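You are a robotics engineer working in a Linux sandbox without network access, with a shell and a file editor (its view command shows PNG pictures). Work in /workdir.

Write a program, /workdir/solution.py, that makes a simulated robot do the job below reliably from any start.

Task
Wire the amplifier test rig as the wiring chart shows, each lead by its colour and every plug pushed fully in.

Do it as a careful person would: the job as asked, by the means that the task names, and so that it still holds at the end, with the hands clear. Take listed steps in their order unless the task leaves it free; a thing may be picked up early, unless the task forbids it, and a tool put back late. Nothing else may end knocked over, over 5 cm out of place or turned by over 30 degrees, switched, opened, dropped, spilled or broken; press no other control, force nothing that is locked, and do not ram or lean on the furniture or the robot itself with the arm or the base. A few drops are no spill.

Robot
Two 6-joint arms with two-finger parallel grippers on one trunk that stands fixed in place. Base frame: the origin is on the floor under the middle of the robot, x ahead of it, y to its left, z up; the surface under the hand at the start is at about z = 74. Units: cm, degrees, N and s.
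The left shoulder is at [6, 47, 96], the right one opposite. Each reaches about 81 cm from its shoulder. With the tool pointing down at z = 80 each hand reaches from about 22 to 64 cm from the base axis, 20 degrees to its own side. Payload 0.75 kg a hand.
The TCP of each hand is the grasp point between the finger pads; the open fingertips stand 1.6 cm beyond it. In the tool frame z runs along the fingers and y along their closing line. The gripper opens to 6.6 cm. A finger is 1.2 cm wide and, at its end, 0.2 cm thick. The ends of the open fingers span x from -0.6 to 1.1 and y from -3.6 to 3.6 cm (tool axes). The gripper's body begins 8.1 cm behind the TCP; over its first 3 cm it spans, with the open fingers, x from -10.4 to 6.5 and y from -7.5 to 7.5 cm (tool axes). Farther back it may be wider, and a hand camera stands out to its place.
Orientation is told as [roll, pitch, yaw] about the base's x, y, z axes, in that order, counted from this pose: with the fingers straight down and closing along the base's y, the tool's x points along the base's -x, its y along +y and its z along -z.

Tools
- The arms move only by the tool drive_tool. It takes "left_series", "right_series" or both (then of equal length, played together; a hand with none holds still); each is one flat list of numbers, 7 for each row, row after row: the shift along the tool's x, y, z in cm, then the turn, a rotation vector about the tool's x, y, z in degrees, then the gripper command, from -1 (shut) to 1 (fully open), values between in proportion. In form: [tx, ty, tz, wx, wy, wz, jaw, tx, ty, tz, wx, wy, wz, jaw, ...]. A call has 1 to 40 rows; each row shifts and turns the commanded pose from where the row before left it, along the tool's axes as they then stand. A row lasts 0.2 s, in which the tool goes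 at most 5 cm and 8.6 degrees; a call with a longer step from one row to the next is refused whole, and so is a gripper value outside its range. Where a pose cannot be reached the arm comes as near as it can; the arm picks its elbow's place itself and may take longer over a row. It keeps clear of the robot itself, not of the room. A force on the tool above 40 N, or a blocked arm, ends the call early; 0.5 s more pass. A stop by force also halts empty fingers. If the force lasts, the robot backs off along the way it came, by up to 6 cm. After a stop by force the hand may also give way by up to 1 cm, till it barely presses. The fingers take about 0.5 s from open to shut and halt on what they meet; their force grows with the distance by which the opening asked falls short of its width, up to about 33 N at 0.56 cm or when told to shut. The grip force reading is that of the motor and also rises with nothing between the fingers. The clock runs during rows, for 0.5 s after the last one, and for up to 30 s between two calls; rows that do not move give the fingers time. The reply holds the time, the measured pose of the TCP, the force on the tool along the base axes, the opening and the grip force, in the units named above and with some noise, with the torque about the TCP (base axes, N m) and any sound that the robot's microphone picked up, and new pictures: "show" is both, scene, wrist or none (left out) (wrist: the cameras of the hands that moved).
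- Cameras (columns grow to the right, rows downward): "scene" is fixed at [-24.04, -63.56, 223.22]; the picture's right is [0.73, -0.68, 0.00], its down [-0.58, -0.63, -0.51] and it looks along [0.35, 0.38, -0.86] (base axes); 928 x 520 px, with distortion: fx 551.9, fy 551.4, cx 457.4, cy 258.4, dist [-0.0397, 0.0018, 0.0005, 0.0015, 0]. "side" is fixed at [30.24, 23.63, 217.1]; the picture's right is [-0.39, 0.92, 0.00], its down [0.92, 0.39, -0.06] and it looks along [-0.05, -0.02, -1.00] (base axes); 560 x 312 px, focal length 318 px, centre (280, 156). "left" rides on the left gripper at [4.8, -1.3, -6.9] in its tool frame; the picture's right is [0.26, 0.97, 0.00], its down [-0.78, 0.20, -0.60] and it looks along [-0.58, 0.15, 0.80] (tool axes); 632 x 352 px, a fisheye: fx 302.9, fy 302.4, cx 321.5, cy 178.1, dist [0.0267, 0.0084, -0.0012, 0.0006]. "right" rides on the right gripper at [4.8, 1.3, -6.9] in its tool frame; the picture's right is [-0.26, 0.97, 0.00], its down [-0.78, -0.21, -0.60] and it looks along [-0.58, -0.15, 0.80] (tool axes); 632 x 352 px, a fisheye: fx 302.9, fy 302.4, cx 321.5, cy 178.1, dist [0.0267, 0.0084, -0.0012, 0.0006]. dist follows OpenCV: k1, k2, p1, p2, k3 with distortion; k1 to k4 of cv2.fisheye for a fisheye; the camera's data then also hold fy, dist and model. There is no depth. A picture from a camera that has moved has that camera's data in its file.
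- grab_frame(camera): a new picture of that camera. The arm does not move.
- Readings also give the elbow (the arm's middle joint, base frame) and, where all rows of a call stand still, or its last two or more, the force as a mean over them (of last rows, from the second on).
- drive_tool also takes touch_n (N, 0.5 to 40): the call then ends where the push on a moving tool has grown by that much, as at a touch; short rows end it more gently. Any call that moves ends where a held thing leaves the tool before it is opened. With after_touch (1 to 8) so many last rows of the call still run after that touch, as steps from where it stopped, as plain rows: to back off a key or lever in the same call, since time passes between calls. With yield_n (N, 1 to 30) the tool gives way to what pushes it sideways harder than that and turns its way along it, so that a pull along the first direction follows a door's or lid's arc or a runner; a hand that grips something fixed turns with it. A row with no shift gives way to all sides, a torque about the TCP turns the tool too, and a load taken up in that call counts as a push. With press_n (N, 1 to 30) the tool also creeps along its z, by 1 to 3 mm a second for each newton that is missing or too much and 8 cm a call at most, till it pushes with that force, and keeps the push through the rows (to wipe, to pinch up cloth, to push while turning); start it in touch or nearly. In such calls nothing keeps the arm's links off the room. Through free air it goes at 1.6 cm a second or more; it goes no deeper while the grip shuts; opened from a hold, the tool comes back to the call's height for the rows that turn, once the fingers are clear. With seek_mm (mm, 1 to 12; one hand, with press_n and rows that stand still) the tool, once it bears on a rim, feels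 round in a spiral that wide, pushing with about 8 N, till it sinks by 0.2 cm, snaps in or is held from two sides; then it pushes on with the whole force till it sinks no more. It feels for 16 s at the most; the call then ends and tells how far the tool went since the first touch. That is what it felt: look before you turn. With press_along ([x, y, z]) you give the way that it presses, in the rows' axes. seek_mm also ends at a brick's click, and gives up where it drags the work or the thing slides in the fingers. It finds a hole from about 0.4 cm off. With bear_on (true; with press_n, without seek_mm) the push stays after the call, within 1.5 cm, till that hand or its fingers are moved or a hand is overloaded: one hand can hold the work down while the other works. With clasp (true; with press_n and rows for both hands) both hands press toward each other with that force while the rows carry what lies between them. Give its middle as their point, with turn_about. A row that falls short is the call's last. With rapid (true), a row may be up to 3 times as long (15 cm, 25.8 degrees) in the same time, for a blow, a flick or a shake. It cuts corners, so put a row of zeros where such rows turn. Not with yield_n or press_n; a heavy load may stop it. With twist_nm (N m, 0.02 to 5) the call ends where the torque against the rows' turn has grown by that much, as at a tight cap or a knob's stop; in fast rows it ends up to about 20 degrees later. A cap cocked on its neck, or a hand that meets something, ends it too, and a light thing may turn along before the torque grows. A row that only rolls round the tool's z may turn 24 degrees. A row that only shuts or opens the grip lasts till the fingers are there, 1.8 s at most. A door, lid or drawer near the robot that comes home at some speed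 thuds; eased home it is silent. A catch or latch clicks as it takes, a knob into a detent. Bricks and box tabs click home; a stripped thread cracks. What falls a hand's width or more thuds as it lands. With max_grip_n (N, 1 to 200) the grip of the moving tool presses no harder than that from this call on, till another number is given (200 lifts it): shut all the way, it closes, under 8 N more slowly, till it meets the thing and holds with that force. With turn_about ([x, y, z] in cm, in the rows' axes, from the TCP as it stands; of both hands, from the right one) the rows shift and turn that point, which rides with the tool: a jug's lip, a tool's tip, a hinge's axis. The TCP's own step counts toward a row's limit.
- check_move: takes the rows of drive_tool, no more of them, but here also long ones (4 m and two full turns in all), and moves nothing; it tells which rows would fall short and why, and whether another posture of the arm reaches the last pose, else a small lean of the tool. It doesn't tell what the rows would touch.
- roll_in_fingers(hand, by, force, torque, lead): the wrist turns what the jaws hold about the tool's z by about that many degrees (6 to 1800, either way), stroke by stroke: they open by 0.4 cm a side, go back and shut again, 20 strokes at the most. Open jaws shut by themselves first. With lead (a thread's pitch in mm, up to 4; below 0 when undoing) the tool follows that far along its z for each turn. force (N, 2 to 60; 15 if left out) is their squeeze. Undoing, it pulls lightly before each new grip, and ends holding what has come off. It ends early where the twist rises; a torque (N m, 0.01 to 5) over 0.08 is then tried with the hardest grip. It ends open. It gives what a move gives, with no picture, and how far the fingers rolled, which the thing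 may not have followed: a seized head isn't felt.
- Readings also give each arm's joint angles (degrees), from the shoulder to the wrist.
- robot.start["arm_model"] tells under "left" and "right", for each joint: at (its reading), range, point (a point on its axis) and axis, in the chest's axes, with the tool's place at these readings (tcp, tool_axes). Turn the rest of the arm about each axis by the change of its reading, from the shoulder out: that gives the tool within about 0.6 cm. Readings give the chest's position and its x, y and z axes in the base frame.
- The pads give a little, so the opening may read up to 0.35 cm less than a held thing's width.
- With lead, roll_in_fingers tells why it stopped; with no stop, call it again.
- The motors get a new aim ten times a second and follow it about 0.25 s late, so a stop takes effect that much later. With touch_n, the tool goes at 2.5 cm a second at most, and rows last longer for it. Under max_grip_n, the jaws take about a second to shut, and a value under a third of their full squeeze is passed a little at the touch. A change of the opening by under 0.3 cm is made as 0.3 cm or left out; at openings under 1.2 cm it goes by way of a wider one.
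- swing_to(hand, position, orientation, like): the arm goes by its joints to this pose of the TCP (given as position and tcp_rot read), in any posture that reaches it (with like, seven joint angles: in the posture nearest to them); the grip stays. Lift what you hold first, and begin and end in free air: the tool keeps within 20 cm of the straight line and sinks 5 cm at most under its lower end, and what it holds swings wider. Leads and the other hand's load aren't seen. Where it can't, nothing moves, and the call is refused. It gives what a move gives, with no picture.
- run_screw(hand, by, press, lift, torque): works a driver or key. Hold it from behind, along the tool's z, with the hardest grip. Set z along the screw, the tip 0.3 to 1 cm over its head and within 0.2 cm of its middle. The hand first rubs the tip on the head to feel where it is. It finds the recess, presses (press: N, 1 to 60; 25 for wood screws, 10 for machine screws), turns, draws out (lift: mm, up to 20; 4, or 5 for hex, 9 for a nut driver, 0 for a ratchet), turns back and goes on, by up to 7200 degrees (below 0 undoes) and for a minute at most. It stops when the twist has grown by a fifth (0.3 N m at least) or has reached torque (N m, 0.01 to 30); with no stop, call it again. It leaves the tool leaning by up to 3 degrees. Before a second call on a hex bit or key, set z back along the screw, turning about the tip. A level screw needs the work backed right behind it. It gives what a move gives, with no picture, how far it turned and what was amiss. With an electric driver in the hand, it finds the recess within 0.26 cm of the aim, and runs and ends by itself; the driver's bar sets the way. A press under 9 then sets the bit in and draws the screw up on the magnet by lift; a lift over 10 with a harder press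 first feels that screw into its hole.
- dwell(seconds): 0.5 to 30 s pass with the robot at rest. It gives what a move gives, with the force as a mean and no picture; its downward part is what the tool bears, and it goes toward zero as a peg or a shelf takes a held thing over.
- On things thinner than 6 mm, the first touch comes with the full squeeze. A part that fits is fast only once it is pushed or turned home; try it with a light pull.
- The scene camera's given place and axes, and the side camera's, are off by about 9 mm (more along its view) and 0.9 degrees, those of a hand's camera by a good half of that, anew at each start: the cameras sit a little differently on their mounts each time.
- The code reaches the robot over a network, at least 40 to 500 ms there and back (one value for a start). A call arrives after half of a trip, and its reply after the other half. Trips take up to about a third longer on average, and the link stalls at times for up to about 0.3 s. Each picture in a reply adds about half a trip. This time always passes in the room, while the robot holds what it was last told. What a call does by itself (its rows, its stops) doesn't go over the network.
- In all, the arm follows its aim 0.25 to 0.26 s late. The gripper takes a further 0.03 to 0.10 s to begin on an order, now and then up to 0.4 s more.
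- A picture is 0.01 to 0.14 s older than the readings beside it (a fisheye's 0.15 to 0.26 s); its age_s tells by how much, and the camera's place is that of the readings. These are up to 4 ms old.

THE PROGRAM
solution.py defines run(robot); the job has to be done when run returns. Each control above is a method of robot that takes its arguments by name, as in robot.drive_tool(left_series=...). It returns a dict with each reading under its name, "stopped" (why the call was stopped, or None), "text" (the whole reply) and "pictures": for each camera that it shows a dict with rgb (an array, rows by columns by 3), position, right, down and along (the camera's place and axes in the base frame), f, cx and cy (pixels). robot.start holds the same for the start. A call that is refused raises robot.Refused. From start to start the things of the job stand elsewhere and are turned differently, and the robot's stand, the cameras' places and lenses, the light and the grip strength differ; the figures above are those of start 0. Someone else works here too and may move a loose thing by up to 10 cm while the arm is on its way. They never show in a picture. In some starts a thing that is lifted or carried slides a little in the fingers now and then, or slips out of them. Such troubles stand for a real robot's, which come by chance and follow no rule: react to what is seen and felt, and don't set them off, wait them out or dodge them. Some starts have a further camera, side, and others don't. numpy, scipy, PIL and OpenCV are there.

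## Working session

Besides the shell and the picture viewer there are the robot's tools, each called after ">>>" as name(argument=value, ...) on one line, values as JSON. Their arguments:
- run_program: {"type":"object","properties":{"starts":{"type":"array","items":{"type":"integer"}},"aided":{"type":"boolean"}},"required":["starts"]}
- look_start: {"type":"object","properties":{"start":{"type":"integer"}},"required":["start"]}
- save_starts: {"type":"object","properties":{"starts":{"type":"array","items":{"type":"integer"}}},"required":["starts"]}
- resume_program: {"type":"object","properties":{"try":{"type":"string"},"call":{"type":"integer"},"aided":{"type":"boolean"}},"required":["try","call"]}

Start 0 reads:
time: 0.0
left_position: [30.08, 40.75, 104.62]
left_tcp_rot: [0.2, 0.4, 0.0]
left_ft_force: [-0.1, 0.2, -0.7]
left_torque: [0.0, 0.01, 0.01]
left_gripper_width: 6.59
left_gripper_force: 0.1
left_joint angles: [14.6, -20.5, 0.0, 113.5, -0.1, 87.4, 14.5]
left_elbow: [1.2, 48.18, 126.21]
right_position: [40.41, -57.99, 96.71]
right_tcp_rot: [0.7, 2.1, 0.0]
right_ft_force: [-1.0, -0.1, -0.1]
right_torque: [0.01, -0.03, -0.03]
right_gripper_width: 6.59
right_gripper_force: 0.0
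right_joint angles: [-17.7, 4.4, 0.0, 102.7, 0.0, 75.2, -17.7]
right_elbow: [13.8, -49.51, 125.49]
chest position: [-0.01, -0.01, 96.0]
chest axes: [[1.0, 0.0, 0.0], [0.0, 1.0, 0.0], [0.0, 0.0, 1.0]]
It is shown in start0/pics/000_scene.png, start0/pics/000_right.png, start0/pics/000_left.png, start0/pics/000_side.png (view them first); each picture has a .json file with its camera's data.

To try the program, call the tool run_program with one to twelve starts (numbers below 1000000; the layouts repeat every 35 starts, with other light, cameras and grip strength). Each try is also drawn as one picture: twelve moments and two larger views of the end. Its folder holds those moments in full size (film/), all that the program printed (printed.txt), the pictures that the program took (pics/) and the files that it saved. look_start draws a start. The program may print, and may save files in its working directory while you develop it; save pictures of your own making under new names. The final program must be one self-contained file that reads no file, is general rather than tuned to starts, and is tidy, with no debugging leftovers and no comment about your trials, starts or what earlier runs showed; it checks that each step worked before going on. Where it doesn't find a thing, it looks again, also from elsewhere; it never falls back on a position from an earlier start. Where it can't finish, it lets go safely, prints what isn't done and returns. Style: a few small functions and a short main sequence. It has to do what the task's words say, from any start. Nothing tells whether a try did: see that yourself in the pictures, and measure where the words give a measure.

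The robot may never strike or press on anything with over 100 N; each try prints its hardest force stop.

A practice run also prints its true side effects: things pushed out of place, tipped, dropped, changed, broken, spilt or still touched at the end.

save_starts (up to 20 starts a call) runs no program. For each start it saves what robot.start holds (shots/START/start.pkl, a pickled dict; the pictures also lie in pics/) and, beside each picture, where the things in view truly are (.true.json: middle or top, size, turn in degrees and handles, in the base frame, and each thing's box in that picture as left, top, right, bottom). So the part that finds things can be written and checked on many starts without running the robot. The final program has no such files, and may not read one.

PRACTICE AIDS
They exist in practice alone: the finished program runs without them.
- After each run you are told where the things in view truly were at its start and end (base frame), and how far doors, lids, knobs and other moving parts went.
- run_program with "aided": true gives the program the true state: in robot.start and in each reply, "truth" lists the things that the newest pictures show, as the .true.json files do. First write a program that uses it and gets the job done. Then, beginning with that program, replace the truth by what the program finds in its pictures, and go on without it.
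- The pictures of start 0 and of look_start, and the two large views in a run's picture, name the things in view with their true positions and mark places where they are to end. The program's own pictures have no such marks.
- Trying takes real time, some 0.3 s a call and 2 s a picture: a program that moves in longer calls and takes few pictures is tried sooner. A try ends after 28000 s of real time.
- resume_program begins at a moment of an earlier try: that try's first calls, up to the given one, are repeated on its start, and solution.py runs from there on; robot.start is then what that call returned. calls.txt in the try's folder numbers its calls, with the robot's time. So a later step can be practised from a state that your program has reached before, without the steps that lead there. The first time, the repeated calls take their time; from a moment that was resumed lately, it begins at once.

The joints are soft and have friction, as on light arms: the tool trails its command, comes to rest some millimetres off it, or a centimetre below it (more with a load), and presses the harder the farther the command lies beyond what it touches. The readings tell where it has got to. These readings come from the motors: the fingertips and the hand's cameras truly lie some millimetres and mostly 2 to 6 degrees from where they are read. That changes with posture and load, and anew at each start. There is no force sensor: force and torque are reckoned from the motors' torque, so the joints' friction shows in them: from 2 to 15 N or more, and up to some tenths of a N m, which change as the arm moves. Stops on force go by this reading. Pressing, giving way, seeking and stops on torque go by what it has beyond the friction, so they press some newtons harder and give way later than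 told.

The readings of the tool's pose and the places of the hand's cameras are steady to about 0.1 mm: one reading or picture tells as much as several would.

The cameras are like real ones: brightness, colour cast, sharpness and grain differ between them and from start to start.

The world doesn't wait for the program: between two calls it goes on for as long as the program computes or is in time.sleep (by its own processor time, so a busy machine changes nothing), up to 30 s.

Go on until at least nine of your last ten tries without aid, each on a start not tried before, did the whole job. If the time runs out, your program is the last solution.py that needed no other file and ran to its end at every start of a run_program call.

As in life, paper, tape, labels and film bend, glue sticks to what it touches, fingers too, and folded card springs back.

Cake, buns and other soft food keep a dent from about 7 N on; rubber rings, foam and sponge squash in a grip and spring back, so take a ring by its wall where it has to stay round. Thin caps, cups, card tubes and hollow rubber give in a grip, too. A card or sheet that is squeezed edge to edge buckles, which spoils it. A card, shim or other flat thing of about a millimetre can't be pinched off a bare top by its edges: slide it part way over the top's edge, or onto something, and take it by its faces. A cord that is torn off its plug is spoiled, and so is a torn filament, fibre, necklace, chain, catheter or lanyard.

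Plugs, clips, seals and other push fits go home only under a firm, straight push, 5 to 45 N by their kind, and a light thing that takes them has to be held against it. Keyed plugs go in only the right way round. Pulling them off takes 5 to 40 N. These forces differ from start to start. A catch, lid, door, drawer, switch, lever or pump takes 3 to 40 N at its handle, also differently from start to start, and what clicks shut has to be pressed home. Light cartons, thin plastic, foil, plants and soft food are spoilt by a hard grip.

```bash
cd /workdir; ls -laR . | head -60; for f in start0/pics/*.json; do echo $f; cat $f; echo; done; nproc; free -g; python3 -V; python3 -c "import cv2, numpy, scipy; print(cv2.__version__, numpy.__version__, scipy.__version__)"
```

```text
.:
total 16
drwxr-xr-x  4 agent agent 4096 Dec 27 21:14 .
drwxr-xr-x 22 root  root  4096 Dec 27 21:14 ..
drwxr-xr-x  2 agent agent 4096 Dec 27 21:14 pics
drwxr-xr-x  3 agent agent 4096 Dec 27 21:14 start0

./pics:
total 8
drwxr-xr-x 2 agent agent 4096 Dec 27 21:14 .
drwxr-xr-x 4 agent agent 4096 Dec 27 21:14 ..

./start0:
total 12
drwxr-xr-x 3 agent agent 4096 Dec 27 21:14 .
drwxr-xr-x 4 agent agent 4096 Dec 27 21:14 ..
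drwxr-xr-x 2 agent agent 4096 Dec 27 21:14 pics

./start0/pics:
total 1556
drwxr-xr-x 2 agent agent   4096 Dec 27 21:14 .
drwxr-xr-x 3 agent agent   4096 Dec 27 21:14 ..
-rw-r--r-- 1 agent agent    271 Jan  1  1970 000_left.json
-rw-r--r-- 1 agent agent 330598 Jan  1  1970 000_left.png
-rw-r--r-- 1 agent agent    273 Jan  1  1970 000_right.json
-rw-r--r-- 1 agent agent 287671 Jan  1  1970 000_right.png
-rw-r--r-- 1 agent agent    276 Jan  1  1970 000_scene.json
-rw-r--r-- 1 agent agent 714000 Jan  1  1970 000_scene.png
-rw-r--r-- 1 agent agent    192 Jan  1  1970 000_side.json
-rw-r--r-- 1 agent agent 227911 Jan  1  1970 000_side.png
start0/pics/000_left.json
{"position": [25.42, 39.48, 111.59], "right": [-0.255, 0.9669, 0.0047], "down": [0.7798, 0.2029, 0.5924], "along": [0.5718, 0.1547, -0.8057], "f": 302.9, "cx": 321.5, "cy": 178.1, "fy": 302.4, "dist": [0.0267, 0.0084, -0.0012, 0.0006], "model": "fisheye", "age_s": 0.222}
start0/pics/000_right.json
{"position": [35.84, -56.68, 103.82], "right": [0.2569, 0.9664, 0.0018], "down": [0.7968, -0.2128, 0.5656], "along": [0.547, -0.1439, -0.8247], "f": 302.9, "cx": 321.5, "cy": 178.1, "fy": 302.4, "dist": [0.0267, 0.0084, -0.0012, 0.0006], "model": "fisheye", "age_s": 0.242}
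start0/pics/000_scene.json
{"position": [-24.04, -63.56, 223.22], "right": [0.7335, -0.6797, 0.0], "down": [-0.5836, -0.6299, -0.5125], "along": [0.3483, 0.3759, -0.8587], "f": 551.9, "cx": 457.4, "cy": 258.4, "fy": 551.4, "dist": [-0.0397, 0.0018, 0.0005, 0.0015, 0], "model": "radial", "age_s": 0.032}
start0/pics/000_side.json
{"position": [30.24, 23.63, 217.1], "right": [-0.388, 0.9217, 0.0], "down": [0.9202, 0.3873, -0.056], "along": [-0.0516, -0.0217, -0.9984], "f": 317.9, "cx": 280.0, "cy": 156.0, "age_s": 0.03}
2
               total        used        free      shared  buff/cache   available
Mem:               3           0           3           0           0           3
Swap:              0           0           0
Python 3.13.15
4.12.0 2.3.5 1.16.1
```

View /workdir/start0/pics/000_scene.png

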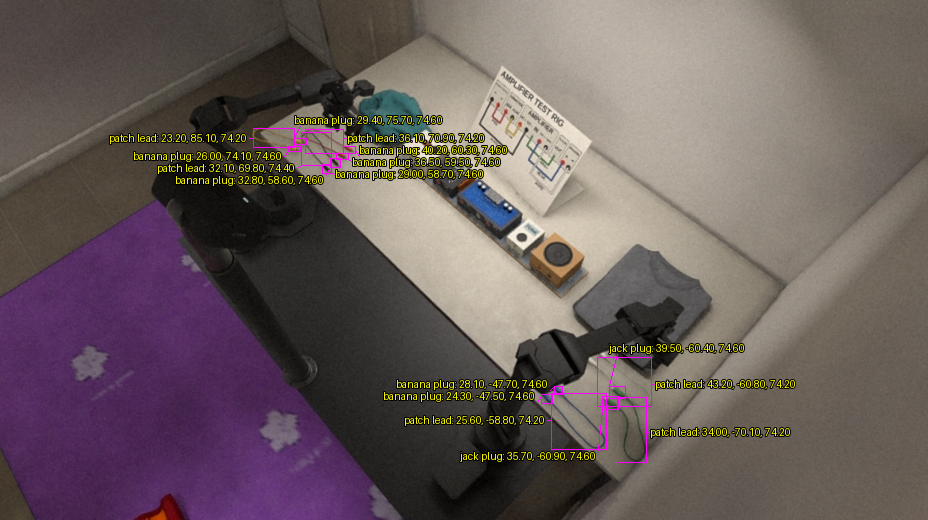

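View /workdir/start0/pics/000_right.png

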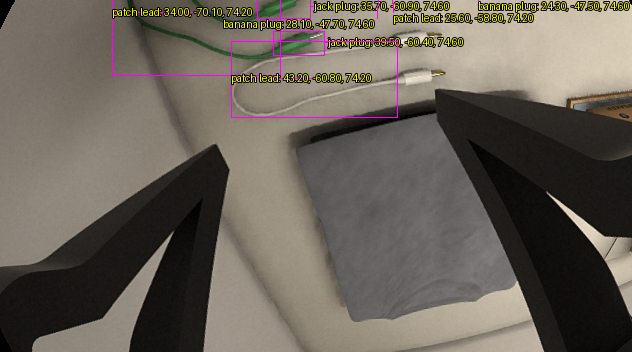

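View /workdir/start0/pics/000_left.png

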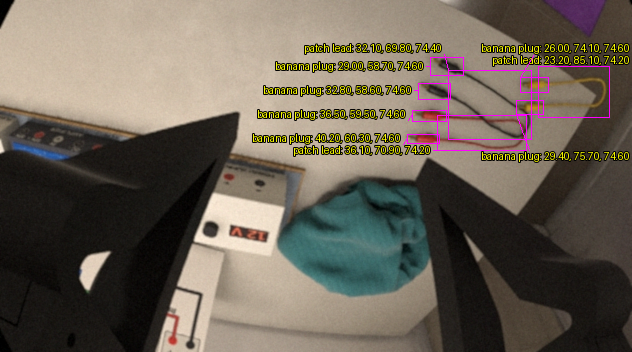

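View /workdir/start0/pics/000_side.png

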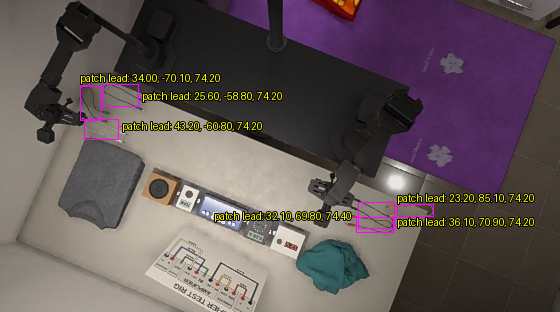

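>>> save_starts(starts=[0,1,2,3,4,5,6,7,8,9,10,11,12,13,14,15,16,17,18,19])

```text
shots/0: start.pkl, pics/000_scene.true.json, pics/000_right.true.json, pics/000_left.true.json, pics/000_side.true.json
shots/1: start.pkl, pics/000_scene.true.json, pics/000_right.true.json, pics/000_left.true.json, pics/000_side.true.json
shots/2: start.pkl, pics/000_scene.true.json, pics/000_right.true.json, pics/000_left.true.json, pics/000_side.true.json
shots/3: start.pkl, pics/000_scene.true.json, pics/000_right.true.json, pics/000_left.true.json, pics/000_side.true.json
shots/4: start.pkl, pics/000_scene.true.json, pics/000_right.true.json, pics/000_left.true.json, pics/000_side.true.json
shots/5: start.pkl, pics/000_scene.true.json, pics/000_right.true.json, pics/000_left.true.json, pics/000_side.true.json
shots/6: start.pkl, pics/000_scene.true.json, pics/000_right.true.json, pics/000_left.true.json, pics/000_side.true.json
shots/7: start.pkl, pics/000_scene.true.json, pics/000_right.true.json, pics/000_left.true.json, pics/000_side.true.json
shots/8: start.pkl, pics/000_scene.true.json, pics/000_right.true.json, pics/000_left.true.json, pics/000_side.true.json
shots/9: start.pkl, pics/000_scene.true.json, pics/000_right.true.json, pics/000_left.true.json, pics/000_side.true.json
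shots/10: start.pkl, pics/000_scene.true.json, pics/000_right.true.json, pics/000_left.true.json, pics/000_side.true.json
shots/11: start.pkl, pics/000_scene.true.json, pics/000_right.true.json, pics/000_left.true.json, pics/000_side.true.json
shots/12: start.pkl, pics/000_scene.true.json, pics/000_right.true.json, pics/000_left.true.json, pics/000_side.true.json
shots/13: start.pkl, pics/000_scene.true.json, pics/000_right.true.json, pics/000_left.true.json, pics/000_side.true.json
shots/14: start.pkl, pics/000_scene.true.json, pics/000_right.true.json, pics/000_left.true.json, pics/000_side.true.json
shots/15: start.pkl, pics/000_scene.true.json, pics/000_right.true.json, pics/000_left.true.json, pics/000_side.true.json
shots/16: start.pkl, pics/000_scene.true.json, pics/000_right.true.json, pics/000_left.true.json, pics/000_side.true.json
shots/17: start.pkl, pics/000_scene.true.json, pics/000_right.true.json, pics/000_left.true.json, pics/000_side.true.json
shots/18: start.pkl, pics/000_scene.true.json, pics/000_right.true.json, pics/000_left.true.json, pics/000_side.true.json
shots/19: start.pkl, pics/000_scene.true.json, pics/000_right.true.json, pics/000_left.true.json, pics/000_side.true.json
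```

>>> save_starts(starts=[20,21,22,23,24,25,26,27,28,29,30,31,32,33,34])

```text
shots/20: start.pkl, pics/000_scene.true.json, pics/000_right.true.json, pics/000_left.true.json, pics/000_side.true.json
shots/21: start.pkl, pics/000_scene.true.json, pics/000_right.true.json, pics/000_left.true.json, pics/000_side.true.json
shots/22: start.pkl, pics/000_scene.true.json, pics/000_right.true.json, pics/000_left.true.json, pics/000_side.true.json
shots/23: start.pkl, pics/000_scene.true.json, pics/000_right.true.json, pics/000_left.true.json, pics/000_side.true.json
shots/24: start.pkl, pics/000_scene.true.json, pics/000_right.true.json, pics/000_left.true.json, pics/000_side.true.json
shots/25: start.pkl, pics/000_scene.true.json, pics/000_right.true.json, pics/000_left.true.json, pics/000_side.true.json
shots/26: start.pkl, pics/000_scene.true.json, pics/000_right.true.json, pics/000_left.true.json, pics/000_side.true.json
shots/27: start.pkl, pics/000_scene.true.json, pics/000_right.true.json, pics/000_left.true.json, pics/000_side.true.json
shots/28: start.pkl, pics/000_scene.true.json, pics/000_right.true.json, pics/000_left.true.json, pics/000_side.true.json
shots/29: start.pkl, pics/000_scene.true.json, pics/000_right.true.json, pics/000_left.true.json, pics/000_side.true.json
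shots/30: start.pkl, pics/000_scene.true.json, pics/000_right.true.json, pics/000_left.true.json, pics/000_side.true.json
shots/31: start.pkl, pics/000_scene.true.json, pics/000_right.true.json, pics/000_left.true.json, pics/000_side.true.json
shots/32: start.pkl, pics/000_scene.true.json, pics/000_right.true.json, pics/000_left.true.json, pics/000_side.true.json
shots/33: start.pkl, pics/000_scene.true.json, pics/000_right.true.json, pics/000_left.true.json, pics/000_side.true.json
shots/34: start.pkl, pics/000_scene.true.json, pics/000_right.true.json, pics/000_left.true.json, pics/000_side.true.json
```

```bash
cd /workdir; ls -R shots/0; cat shots/0/pics/000_scene.true.json; echo; python3 -c "
import pickle
s=pickle.load(open('shots/0/start.pkl','rb'))
for k,v in s.items():
    if k=='pictures':
        for c,p in v.items(): print(c,{a:(b if a!='rgb' else b.shape) for a,b in p.items()})
    else: print(k,':',v)
"; pip list 2>/dev/null
```

```text
shots/0:
pics
start.pkl

shots/0/pics:
000_left.json
000_left.png
000_left.true.json
000_right.json
000_right.png
000_right.true.json
000_scene.json
000_scene.png
000_scene.true.json
000_side.json
000_side.png
000_side.true.json
{"time_s": 0.0, "things": [{"name": "patch lead", "centre": [36.1, 70.9, 74.2], "corners": [[32.9, 77.2, 74.2], [36.0, 62.0, 74.6], [39.7, 62.8, 74.6], [36.1, 78.1, 74.2]], "top_z": 74.6, "box": [305, 129, 343, 153]}, {"name": "banana plug", "centre": [36.5, 59.5, 74.6], "size": [1.1, 1.1, 5.1], "yaw": -168.0, "tilt": 90, "foot_top_z": [74.0, 75.1], "box": [336, 153, 348, 159]}, {"name": "banana plug", "centre": [40.2, 60.3, 74.6], "size": [1.1, 1.1, 5.1], "yaw": -168.0, "tilt": 90, "foot_top_z": [74.0, 75.1], "box": [343, 146, 355, 153]}, {"name": "patch lead", "centre": [23.2, 85.1, 74.2], "corners":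 [[19.0, 91.0, 73.8], [24.9, 76.4, 74.6], [28.4, 78.0, 74.6], [22.2, 92.3, 74.0]], "top_z": 74.6, "box": [253, 128, 294, 147]}, {"name": "banana plug", "centre": [26.0, 74.1, 74.6], "size": [1.1, 1.1, 5.1], "yaw": -156.0, "tilt": 90, "foot_top_z": [74.0, 75.1], "box": [288, 146, 300, 151]}, {"name": "banana plug", "centre": [29.4, 75.7, 74.6], "size": [1.1, 1.1, 5.1], "yaw": -156.0, "tilt": 90, "foot_top_z": [74.0, 75.1], "box": [294, 138, 306, 144]}, {"name": "patch lead", "centre": [32.1, 69.8, 74.4], "corners": [[29.1, 61.2, 74.6], [32.9, 61.1, 74.6], [34.6, 76.9, 74.6], [31.2, 77.2, 74.3]], "top_z": 74.6, "box": [301, 132, 331, 165]}, {"name": "banana plug", "centre": [29.0, 58.7, 74.6], "size": [1.1, 1.1, 5.1], "yaw": 178.0, "tilt": 90, "foot_top_z": [74.0, 75.1], "box": [322, 164, 331, 173]}, {"name": "banana plug", "centre": [32.8, 58.6, 74.6], "size": [1.1, 1.1, 5.1], "yaw": 178.0, "tilt": 90, "foot_top_z": [74.0, 75.1], "box": [330, 158, 340, 167]}, {"name": "patch lead", "centre": [34.0, -70.1, 74.2], "corners": [[28.1, -73.7, 74.2], [30.6, -76.0, 74.2], [39.9, -63.2, 74.6], [39.8, -62.8, 74.6]], "top_z": 74.6, "box": [617, 397, 646, 462]}, {"name": "jack plug", "centre": [35.7, -60.9, 74.6], "size": [1.1, 1.1, 4.9], "yaw": 8.0, "tilt": 90, "foot_top_z": [74.0, 75.1], "box": [602, 396, 618, 409]}, {"name": "jack plug", "centre": [39.5, -60.4, 74.6], "size": [1.1, 1.1, 4.9], "yaw": 8.0, "tilt": 90, "foot_top_z": [74.0, 75.1], "box": [609, 386, 625, 398]}, {"name": "patch lead", "centre": [25.6, -58.8, 74.2], "corners": [[23.6, -65.8, 74.2], [26.9, -66.2, 74.2], [28.0, -50.2, 74.6], [24.2, -50.0, 74.6]], "top_z": 74.6, "box": [551, 393, 606, 449]}, {"name": "banana plug", "centre": [24.3, -47.5, 74.6], "size": [1.1, 1.1, 5.1], "yaw": -3.0, "tilt": 90, "foot_top_z":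 [74.0, 75.1], "box": [541, 394, 552, 403]}, {"name": "banana plug", "centre": [28.1, -47.7, 74.6], "size": [1.1, 1.1, 5.1], "yaw": -3.0, "tilt": 90, "foot_top_z": [74.0, 75.1], "box": [554, 386, 562, 394]}, {"name": "patch lead", "centre": [43.2, -60.8, 74.2], "corners": [[41.2, -52.1, 74.6], [41.9, -67.8, 74.2], [45.0, -67.6, 74.2], [45.0, -52.1, 74.6]], "top_z": 74.6, "box": [597, 357, 651, 406]}]}
stopped : None
text : time: 0.0
left_position: [30.08, 40.75, 104.62]
left_tcp_rot: [0.2, 0.4, 0.0]
left_ft_force: [-0.1, 0.2, -0.7]
left_torque: [0.0, 0.01, 0.01]
left_gripper_width: 6.59
left_gripper_force: 0.1
left_joint angles: [14.6, -20.5, 0.0, 113.5, -0.1, 87.4, 14.5]
left_elbow: [1.2, 48.18, 126.21]
right_position: [40.41, -57.99, 96.71]
right_tcp_rot: [0.7, 2.1, 0.0]
right_ft_force: [-1.0, -0.1, -0.1]
right_torque: [0.01, -0.03, -0.03]
right_gripper_width: 6.59
right_gripper_force: 0.0
right_joint angles: [-17.7, 4.4, 0.0, 102.7, 0.0, 75.2, -17.7]
right_elbow: [13.8, -49.51, 125.49]
chest position: [-0.01, -0.01, 96.0]
chest axes: [[1.0, 0.0, 0.0], [0.0, 1.0, 0.0], [0.0, 0.0, 1.0]]
time : 0.0
left_position : [30.08, 40.75, 104.62]
left_tcp_rot : [0.2, 0.4, 0.0]
left_ft_force : [-0.1, 0.2, -0.7]
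left_torque : [0.0, 0.01, 0.01]
left_gripper_width : 6.59
left_gripper_force : 0.1
left_joint angles : [14.6, -20.5, 0.0, 113.5, -0.1, 87.4, 14.5]
left_elbow : [1.2, 48.18, 126.21]
right_position : [40.41, -57.99, 96.71]
right_tcp_rot : [0.7, 2.1, 0.0]
right_ft_force : [-1.0, -0.1, -0.1]
right_torque : [0.01, -0.03, -0.03]
right_gripper_width : 6.59
right_gripper_force : 0.0
right_joint angles : [-17.7, 4.4, 0.0, 102.7, 0.0, 75.2, -17.7]
right_elbow : [13.8, -49.51, 125.49]
chest position : [-0.01, -0.01, 96.0]
chest axes : [[1.0, 0.0, 0.0], [0.0, 1.0, 0.0], [0.0, 0.0, 1.0]]
scene {'position': array([-24.04, -63.56, 223.22]), 'right': array([ 0.7335, -0.6797,  0.    ]), 'down': array([-0.5836, -0.6299, -0.5125]), 'along': array([ 0.3483,  0.3759, -0.8587]), 'f': 551.9, 'cx': 457.4, 'cy': 258.4, 'fy': 551.4, 'dist': array([-0.0397,  0.0018,  0.0005,  0.0015,  0.    ]), 'model': 'radial', 'age_s': 0.032, 'rgb': (520, 928, 3)}
right {'position': array([ 35.84, -56.68, 103.82]), 'right': array([0.2569, 0.9664, 0.0018]), 'down': array([ 0.7968, -0.2128,  0.5656]), 'along': array([ 0.547 , -0.1439, -0.8247]), 'f': 302.9, 'cx': 321.5, 'cy': 178.1, 'fy': 302.4, 'dist': array([ 0.0267,  0.0084, -0.0012,  0.0006]), 'model': 'fisheye', 'age_s': 0.242, 'rgb': (352, 632, 3)}
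left {'position': array([ 25.42,  39.48, 111.59]), 'right': array([-0.255 ,  0.9669,  0.0047]), 'down': array([0.7798, 0.2029, 0.5924]), 'along': array([ 0.5718,  0.1547, -0.8057]), 'f': 302.9, 'cx': 321.5, 'cy': 178.1, 'fy': 302.4, 'dist': array([ 0.0267,  0.0084, -0.0012,  0.0006]), 'model': 'fisheye', 'age_s': 0.222, 'rgb': (352, 632, 3)}
side {'position': array([ 30.24,  23.63, 217.1 ]), 'right': array([-0.388 ,  0.9217,  0.    ]), 'down': array([ 0.9202,  0.3873, -0.056 ]), 'along': array([-0.0516, -0.0217, -0.9984]), 'f': 317.9, 'cx': 280.0, 'cy': 156.0, 'age_s': 0.03, 'rgb': (312, 560, 3)}
arm_model : {'left': {'at': [14.6, -20.49, 0.0, 113.53, -0.08, 87.43, 14.52], 'range': [[-175.0, 175.0], [-104.0, 70.0], [0.0, 0.0], [2.0, 178.0], [-175.0, 175.0], [-105.0, 126.0], [-175.0, 175.0]], 'point': [[6.0, 47.0, -4.8], [6.0, 47.0, 0.0], [6.0, 47.0, 0.0], [1.24, 48.24, 30.19], [20.56, 43.21, 29.13], [30.23, 40.69, 28.6], [30.15, 40.73, 18.12]], 'axis': [[0.0, 0.0, -1.0], [0.2521, 0.9677, 0.0], [0.0, 0.0, 0.0], [0.2521, 0.9677, 0.0], [-0.9663, 0.2517, 0.053], [0.2521, 0.9677, 0.0015], [0.0075, -0.0035, 1.0]], 'slides': [False, False, False, False, False, False, False], 'tcp': [30.08, 40.76, 8.62], 'tool_axes': [[-1.0, 0.0006, 0.0068], [0.0007, 1.0, 0.0035], [-0.0068, 0.0035, -1.0]]}, 'right': {'at': [-17.71, 4.37, 0.0, 102.66, 0.0, 75.24, -17.73], 'range': [[-175.0, 175.0], [-104.0, 70.0], [0.0, 0.0], [2.0, 178.0], [-175.0, 175.0], [-105.0, 126.0], [-175.0, 175.0]], 'point': [[6.0, -47.0, -4.81], [6.0, -47.0, 0.0], [6.0, -47.0, 0.0], [13.83, -49.5, 29.46], [32.05, -55.32, 23.6], [41.16, -58.23, 20.68], [40.76, -58.1, 10.21]], 'axis': [[0.0, 0.0, 1.0], [0.3042, 0.9526, 0.0], [0.0, 0.0, 0.0], [0.3042, 0.9526, 0.0], [0.9109, -0.2909, -0.2928], [0.3042, 0.9526, -0.0001], [-0.0377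, 0.012, -0.9992]], 'slides': [False, False, False, False, False, False, False], 'tcp': [40.41, -57.99, 0.72], 'tool_axes': [[-0.9993, 0.0002, 0.0369], [0.0007, 0.9999, 0.012], [-0.0369, 0.012, -0.9992]]}}
```

```bash
cd /workdir; mkdir -p v; cat > mont.py <<'E'
import cv2, numpy as np, sys
def mont(ims, cols, out, labels=None):
    h=max(i.shape[0] for i in ims); w=max(i.shape[1] for i in ims)
    rows=(len(ims)+cols-1)//cols
    M=np.zeros((rows*h,cols*w,3),np.uint8)
    for k,i in enumerate(ims):
        if i.ndim==2: i=cv2.cvtColor(i,cv2.COLOR_GRAY2BGR)
        r,c=divmod(k,cols); M[r*h:r*h+i.shape[0],c*w:c*w+i.shape[1]]=i
        if labels: cv2.putText(M,str(labels[k]),(c*w+4,r*h+16),0,0.5,(0,255,255),1)
    cv2.imwrite(out,M)
E
python3 -c "
from mont import *
for g in range(0,35,6):
    ids=list(range(g,min(35,g+6)))
    mont([cv2.imread(f'shots/{i}/pics/000_scene.png') for i in ids],2,f'v/sc{g}.png',ids)
"
```

```text
(no output)
```

View /workdir/v/sc0.png

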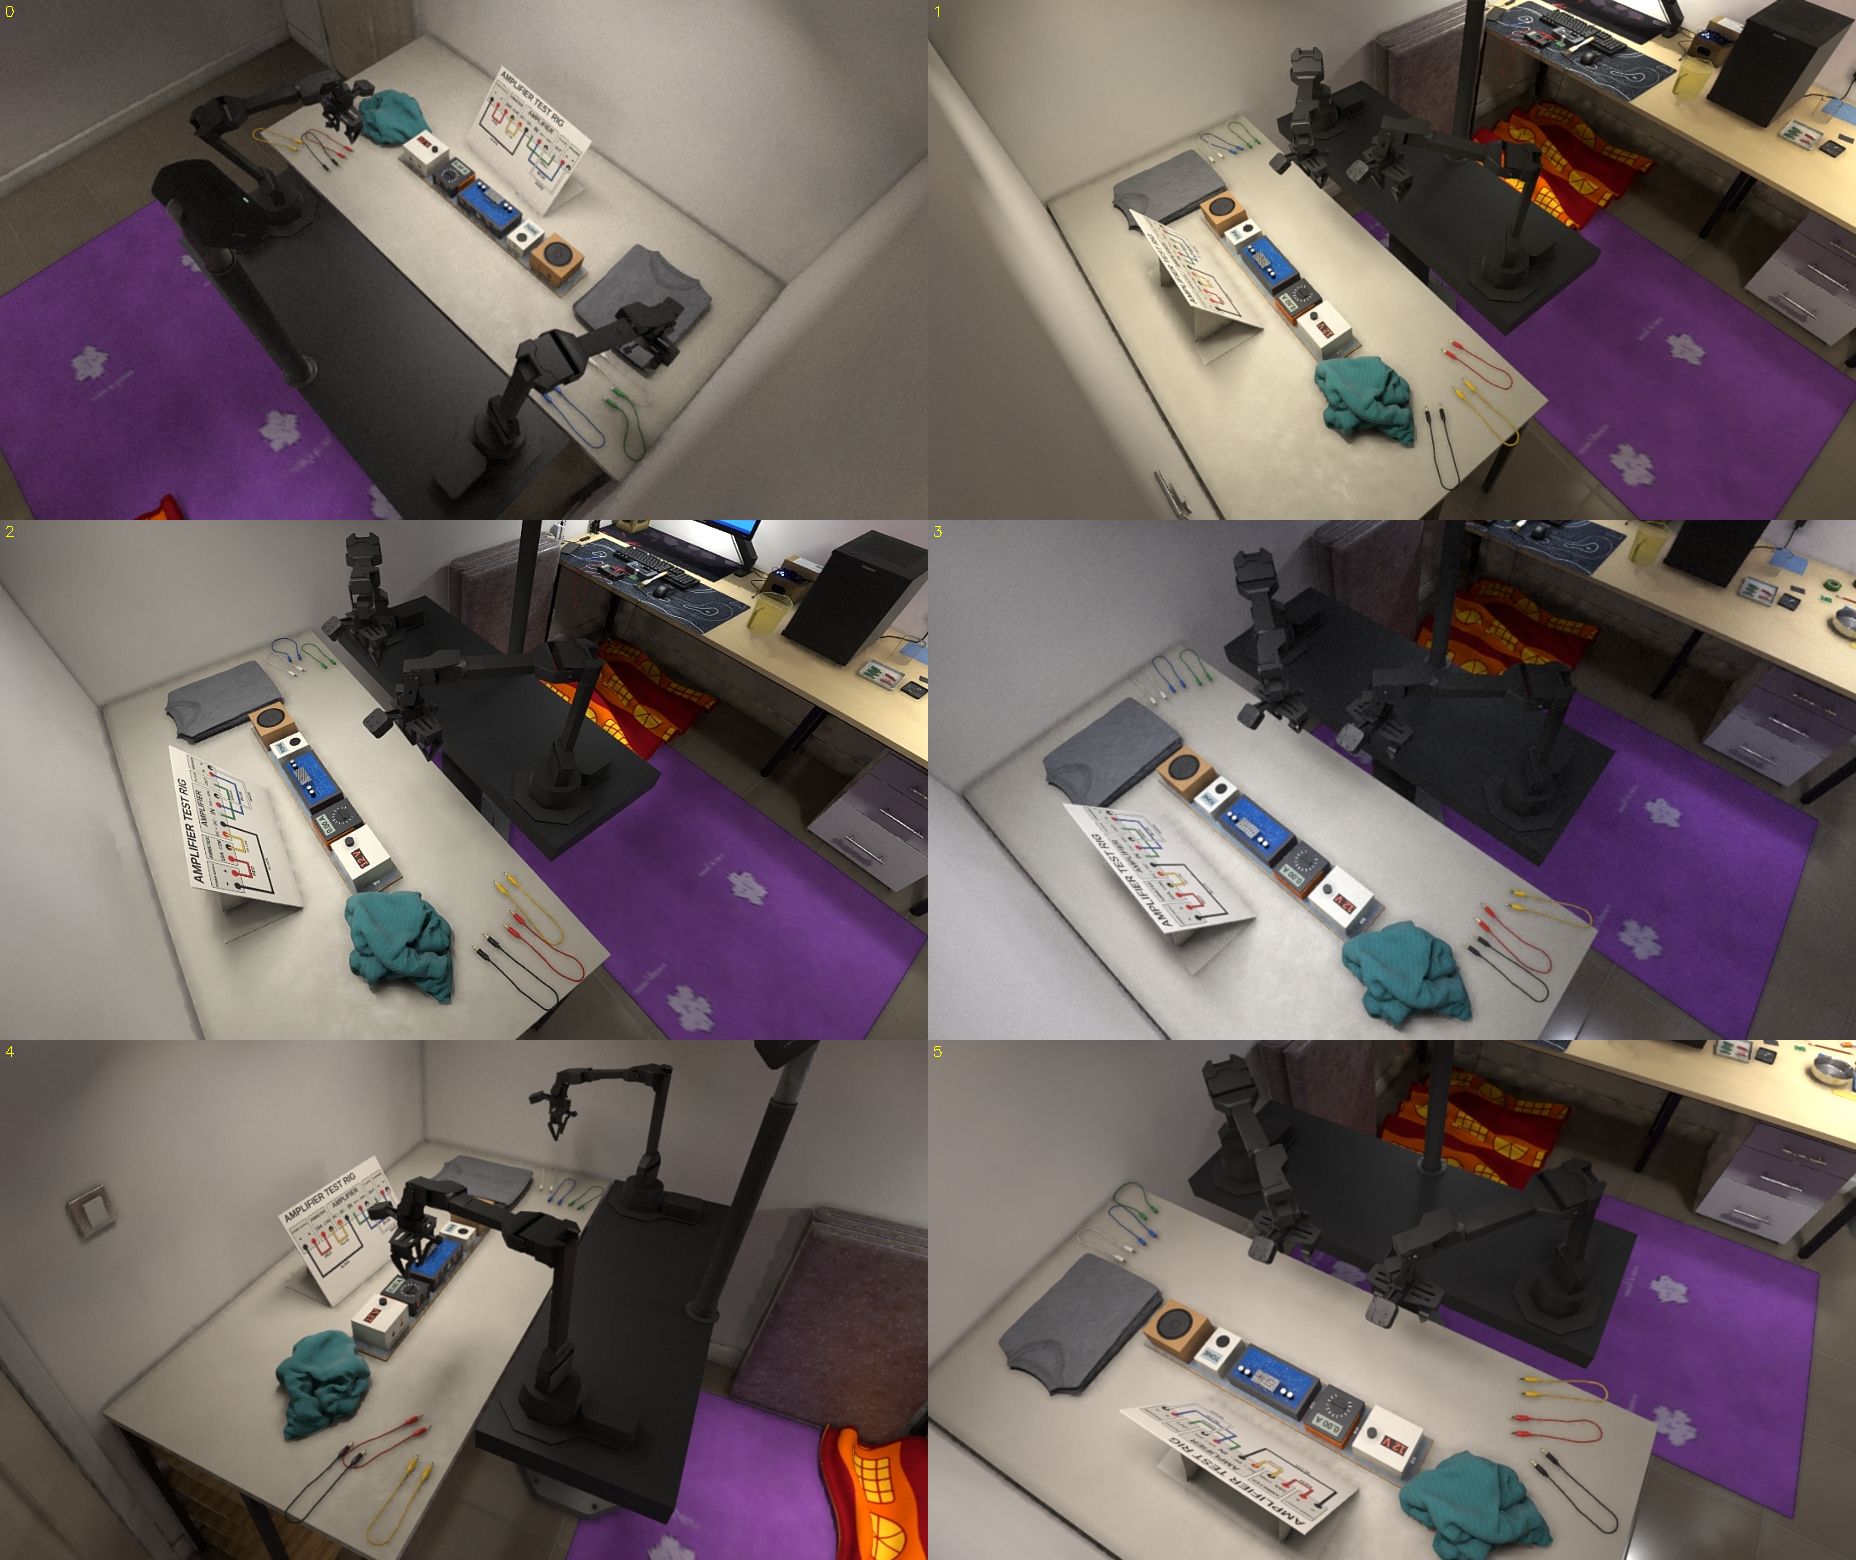

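```bash
cd /workdir; python3 -c "
import json,glob,collections
names=collections.Counter()
for i in range(35):
    for f in glob.glob(f'shots/{i}/pics/*.true.json'):
        for t in json.load(open(f))['things']:
            names[(t['name'],tuple(sorted(t.keys())))]+=1
for k,v in names.items(): print(k,v)
import pickle
for i in range(35):
    s=pickle.load(open(f'shots/{i}/start.pkl','rb'))
    P=s['pictures']
    print(i,list(P), 'scene',P['scene']['position'],P['scene']['rgb'].shape,round(P['scene']['f']), 'side',P['side']['position'] if 'side' in P else None, P['left']['rgb'].shape, P['left']['f'],P['left'].get('model'), s['left_position'], s['right_position'], s['chest position'])
"
```

```text
('patch lead', ('box', 'centre', 'corners', 'name', 'top_z')) 619
('banana plug', ('centre', 'foot_top_z', 'name', 'size', 'tilt', 'yaw')) 513
('jack plug', ('centre', 'foot_top_z', 'name', 'size', 'tilt', 'yaw')) 150
('banana plug', ('box', 'centre', 'foot_top_z', 'name', 'size', 'tilt', 'yaw')) 607
('jack plug', ('box', 'centre', 'foot_top_z', 'name', 'size', 'tilt', 'yaw')) 130
('patch lead', ('centre', 'corners', 'name', 'top_z')) 221
0 ['scene', 'right', 'left', 'side'] scene [-24.04 -63.56 223.22] (520, 928, 3) 552 side [ 30.24  23.63 217.1 ] (352, 632, 3) 302.9 fisheye [30.08, 40.75, 104.62] [40.41, -57.99, 96.71] [-0.01, -0.01, 96.0]
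1 ['scene', 'right', 'left', 'side'] scene [ 92.2   98.3  207.46] (520, 928, 3) 527 side [  4.02  31.64 209.26] (352, 632, 3) 302.9 fisheye [28.34, 21.31, 111.86] [34.99, -5.55, 100.27] [-0.01, -0.01, 96.0]
2 ['scene', 'right', 'left', 'side'] scene [ 69.89  88.96 178.85] (520, 928, 3) 441 side [  8.16  13.16 214.92] (352, 632, 3) 302.9 fisheye [35.4, 29.43, 104.6] [28.55, -5.12, 106.59] [0.01, -0.02, 96.0]
3 ['scene', 'right', 'left', 'side'] scene [ 78.5   58.05 192.44] (520, 928, 3) 478 side [  9.6   -2.08 214.19] (352, 632, 3) 302.9 fisheye [30.52, 18.09, 106.75] [34.26, -8.8, 97.96] [-0.0, 0.01, 96.0]
4 ['scene', 'right', 'left', 'side'] scene [-10.39 129.75 184.04] (520, 928, 3) 563 side [  9.68  22.38 213.58] (352, 632, 3) 302.9 fisheye [43.69, 39.35, 103.8] [40.31, -58.46, 97.1] [0.01, -0.01, 96.01]
5 ['scene', 'right', 'left', 'side'] scene [ 87.66  43.09 193.42] (520, 928, 3) 524 side [ 10.15  16.48 212.6 ] (352, 632, 3) 302.9 fisheye [36.61, 20.28, 101.12] [33.91, -10.18, 97.95] [-0.0, -0.01, 96.02]
6 ['scene', 'right', 'left', 'side'] scene [-20.86 -51.06 192.47] (520, 928, 3) 430 side [ 39.67  41.27 208.65] (352, 632, 3) 302.9 fisheye [45.83, 37.4, 102.43] [39.18, -61.44, 96.82] [0.01, -0.01, 95.97]
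7 ['scene', 'right', 'left', 'side'] scene [-26.92  84.67 209.3 ] (520, 928, 3) 507 side [ 58.07  32.46 207.63] (352, 632, 3) 302.9 fisheye [38.09, 17.27, 98.02] [34.66, -69.02, 96.61] [0.0, 0.01, 95.99]
8 ['scene', 'right', 'left', 'side'] scene [-13.77  68.51 190.22] (520, 928, 3) 416 side [ 56.71  38.9  210.68] (352, 632, 3) 302.9 fisheye [34.67, 36.56, 102.07] [28.92, -1.48, 104.13] [0.02, -0.01, 95.99]
9 ['scene', 'right', 'left', 'side'] scene [ 85.82 140.99 224.56] (520, 928, 3) 660 side [  5.92  33.37 210.2 ] (352, 632, 3) 302.9 fisheye [31.55, 27.54, 109.01] [35.27, -2.15, 97.86] [0.01, -0.01, 96.01]
10 ['scene', 'right', 'left', 'side'] scene [ 89.64 -60.28 192.86] (520, 928, 3) 533 side [  9.22   7.59 217.21] (352, 632, 3) 302.9 fisheye [42.21, 37.06, 108.44] [34.98, -5.21, 97.88] [0.01, 0.01, 95.99]
11 ['scene', 'right', 'left', 'side'] scene [-21.41 123.43 181.59] (520, 928, 3) 595 side [  3.78   9.95 214.17] (352, 632, 3) 302.9 fisheye [36.38, 28.48, 104.96] [28.97, -0.06, 102.49] [-0.0, 0.0, 95.99]
12 ['scene', 'right', 'left', 'side'] scene [ 17.26 124.05 196.03] (520, 928, 3) 527 side [ 65.31   9.92 215.85] (352, 632, 3) 302.9 fisheye [43.2, 27.87, 102.09] [34.25, -8.98, 101.2] [-0.01, -0.0, 95.99]
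13 ['scene', 'right', 'left', 'side'] scene [-46.57  52.79 165.75] (520, 928, 3) 532 side [ 58.77  25.64 214.47] (352, 632, 3) 302.9 fisheye [42.79, 32.63, 102.78] [36.75, -66.31, 101.34] [0.0, -0.02, 96.0]
14 ['scene', 'right', 'left', 'side'] scene [-33.34 132.73 168.34] (520, 928, 3) 675 side [ 20.75  14.69 216.35] (352, 632, 3) 302.9 fisheye [39.14, 42.38, 107.46] [41.04, -55.87, 97.02] [0.01, -0.0, 95.99]
15 ['scene', 'right', 'left', 'side'] scene [-40.58 157.33 195.4 ] (520, 928, 3) 675 side [  4.64  -6.05 214.42] (352, 632, 3) 302.9 fisheye [40.33, 31.6, 102.51] [39.37, -61.04, 96.86] [-0.01, -0.02, 96.01]
16 ['scene', 'right', 'left', 'side'] scene [  7.77 113.23 203.13] (520, 928, 3) 510 side [  2.44  15.99 213.74] (352, 632, 3) 302.9 fisheye [30.41, 18.14, 110.23] [37.4, -65.55, 105.69] [-0.0, -0.02, 96.01]
17 ['scene', 'right', 'left', 'side'] scene [-16.49  63.66 187.76] (520, 928, 3) 424 side [ 39.75  18.32 216.08] (352, 632, 3) 302.9 fisheye [35.34, 43.36, 100.43] [35.23, -3.05, 97.85] [0.01, -0.01, 95.99]
18 ['scene', 'right', 'left', 'side'] scene [ 76.12  57.96 195.2 ] (520, 928, 3) 456 side [ 10.26  10.71 214.69] (352, 632, 3) 302.9 fisheye [34.84, 23.12, 105.36] [37.13, -65.58, 100.76] [0.0, 0.02, 96.02]
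19 ['scene', 'right', 'left', 'side'] scene [-25.22 124.6  226.6 ] (520, 928, 3) 675 side [  0.71   3.76 210.64] (352, 632, 3) 302.9 fisheye [26.63, 11.53, 107.17] [32.41, -14.36, 103.41] [0.0, -0.01, 95.99]
20 ['scene', 'right', 'left', 'side'] scene [ 76.64  75.15 178.35] (520, 928, 3) 435 side [  8.5   11.4  214.36] (352, 632, 3) 302.9 fisheye [35.03, 22.89, 103.46] [36.78, -66.53, 105.78] [0.01, -0.01, 96.0]
21 ['scene', 'right', 'left', 'side'] scene [ 71.03 149.48 216.38] (520, 928, 3) 666 side [ 10.53   6.75 213.59] (352, 632, 3) 302.9 fisheye [35.39, 22.44, 104.04] [33.69, -10.93, 104.78] [0.01, 0.01, 95.99]
22 ['scene', 'right', 'left', 'side'] scene [-19.15  70.44 183.06] (520, 928, 3) 462 side [ -5.22   8.35 214.12] (352, 632, 3) 302.9 fisheye [37.75, 34.55, 102.6] [39.19, -61.6, 99.38] [-0.01, 0.0, 96.01]
23 ['scene', 'right', 'left', 'side'] scene [-29.01 -57.09 223.83] (520, 928, 3) 552 side [ -0.77  17.33 211.38] (352, 632, 3) 302.9 fisheye [35.03, 28.76, 100.42] [39.67, -60.48, 99.64] [-0.01, 0.0, 95.98]
24 ['scene', 'right', 'left', 'side'] scene [-42.97  55.82 177.89] (520, 928, 3) 623 side [ 15.74   3.22 219.68] (352, 632, 3) 302.9 fisheye [31.02, 40.06, 102.87] [40.46, -58.54, 102.42] [0.01, 0.0, 96.0]
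25 ['scene', 'right', 'left', 'side'] scene [-13.35 159.91 212.78] (520, 928, 3) 662 side [  1.16  30.27 212.31] (352, 632, 3) 302.9 fisheye [38.19, 37.15, 101.0] [39.51, -60.65, 96.52] [-0.01, 0.0, 96.01]
26 ['scene', 'right', 'left', 'side'] scene [-29.46 -52.61 184.19] (520, 928, 3) 472 side [  3.93  47.48 210.59] (352, 632, 3) 302.9 fisheye [42.59, 40.19, 103.16] [40.65, -57.84, 102.12] [-0.01, -0.01, 95.98]
27 ['scene', 'right', 'left', 'side'] scene [ 83.39 -60.41 184.48] (520, 928, 3) 486 side [  0.67 -22.78 206.31] (352, 632, 3) 302.9 fisheye [43.15, 40.45, 107.48] [35.1, -4.33, 97.84] [-0.01, 0.0, 96.0]
28 ['scene', 'right', 'left', 'side'] scene [ 64.78  64.87 194.52] (520, 928, 3) 418 side [ -1.    28.38 210.9 ] (352, 632, 3) 302.9 fisheye [30.32, 18.4, 111.95] [37.76, -64.91, 106.11] [0.01, -0.0, 96.0]
29 ['scene', 'right', 'left', 'side'] scene [-19.81  75.97 219.77] (520, 928, 3) 536 side [  6.39  16.5  211.02] (352, 632, 3) 302.9 fisheye [38.79, 30.01, 102.45] [38.47, -62.87, 96.32] [-0.0, 0.02, 96.0]
30 ['scene', 'right', 'left', 'side'] scene [  2.1  131.28 184.4 ] (520, 928, 3) 538 side [ 10.26  38.91 210.65] (352, 632, 3) 302.9 fisheye [35.15, 39.92, 108.74] [39.49, -60.58, 96.72] [0.01, 0.0, 96.0]
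31 ['scene', 'right', 'left', 'side'] scene [-48.08 146.98 192.03] (520, 928, 3) 675 side [ 46.73 -11.32 218.56] (352, 632, 3) 302.9 fisheye [37.21, 19.18, 100.47] [27.49, -9.29, 107.83] [-0.01, -0.0, 96.01]
32 ['scene', 'right', 'left', 'side'] scene [ -7.39 148.85 229.91] (520, 928, 3) 637 side [ -3.15  36.04 209.68] (352, 632, 3) 302.9 fisheye [31.91, 39.77, 103.87] [40.51, -57.82, 96.72] [0.01, -0.0, 96.0]
33 ['scene', 'right', 'left', 'side'] scene [-54.38 146.56 212.81] (520, 928, 3) 675 side [  6.78  11.74 216.78] (352, 632, 3) 302.9 fisheye [32.66, 42.04, 103.05] [40.93, -56.64, 98.94] [-0.01, 0.0, 96.0]
34 ['scene', 'right', 'left', 'side'] scene [-36.18 126.41 176.98] (520, 928, 3) 595 side [ 36.76  17.38 218.87] (352, 632, 3) 302.9 fisheye [40.38, 41.56, 108.83] [40.46, -58.22, 98.61] [-0.0, -0.01, 95.99]
```

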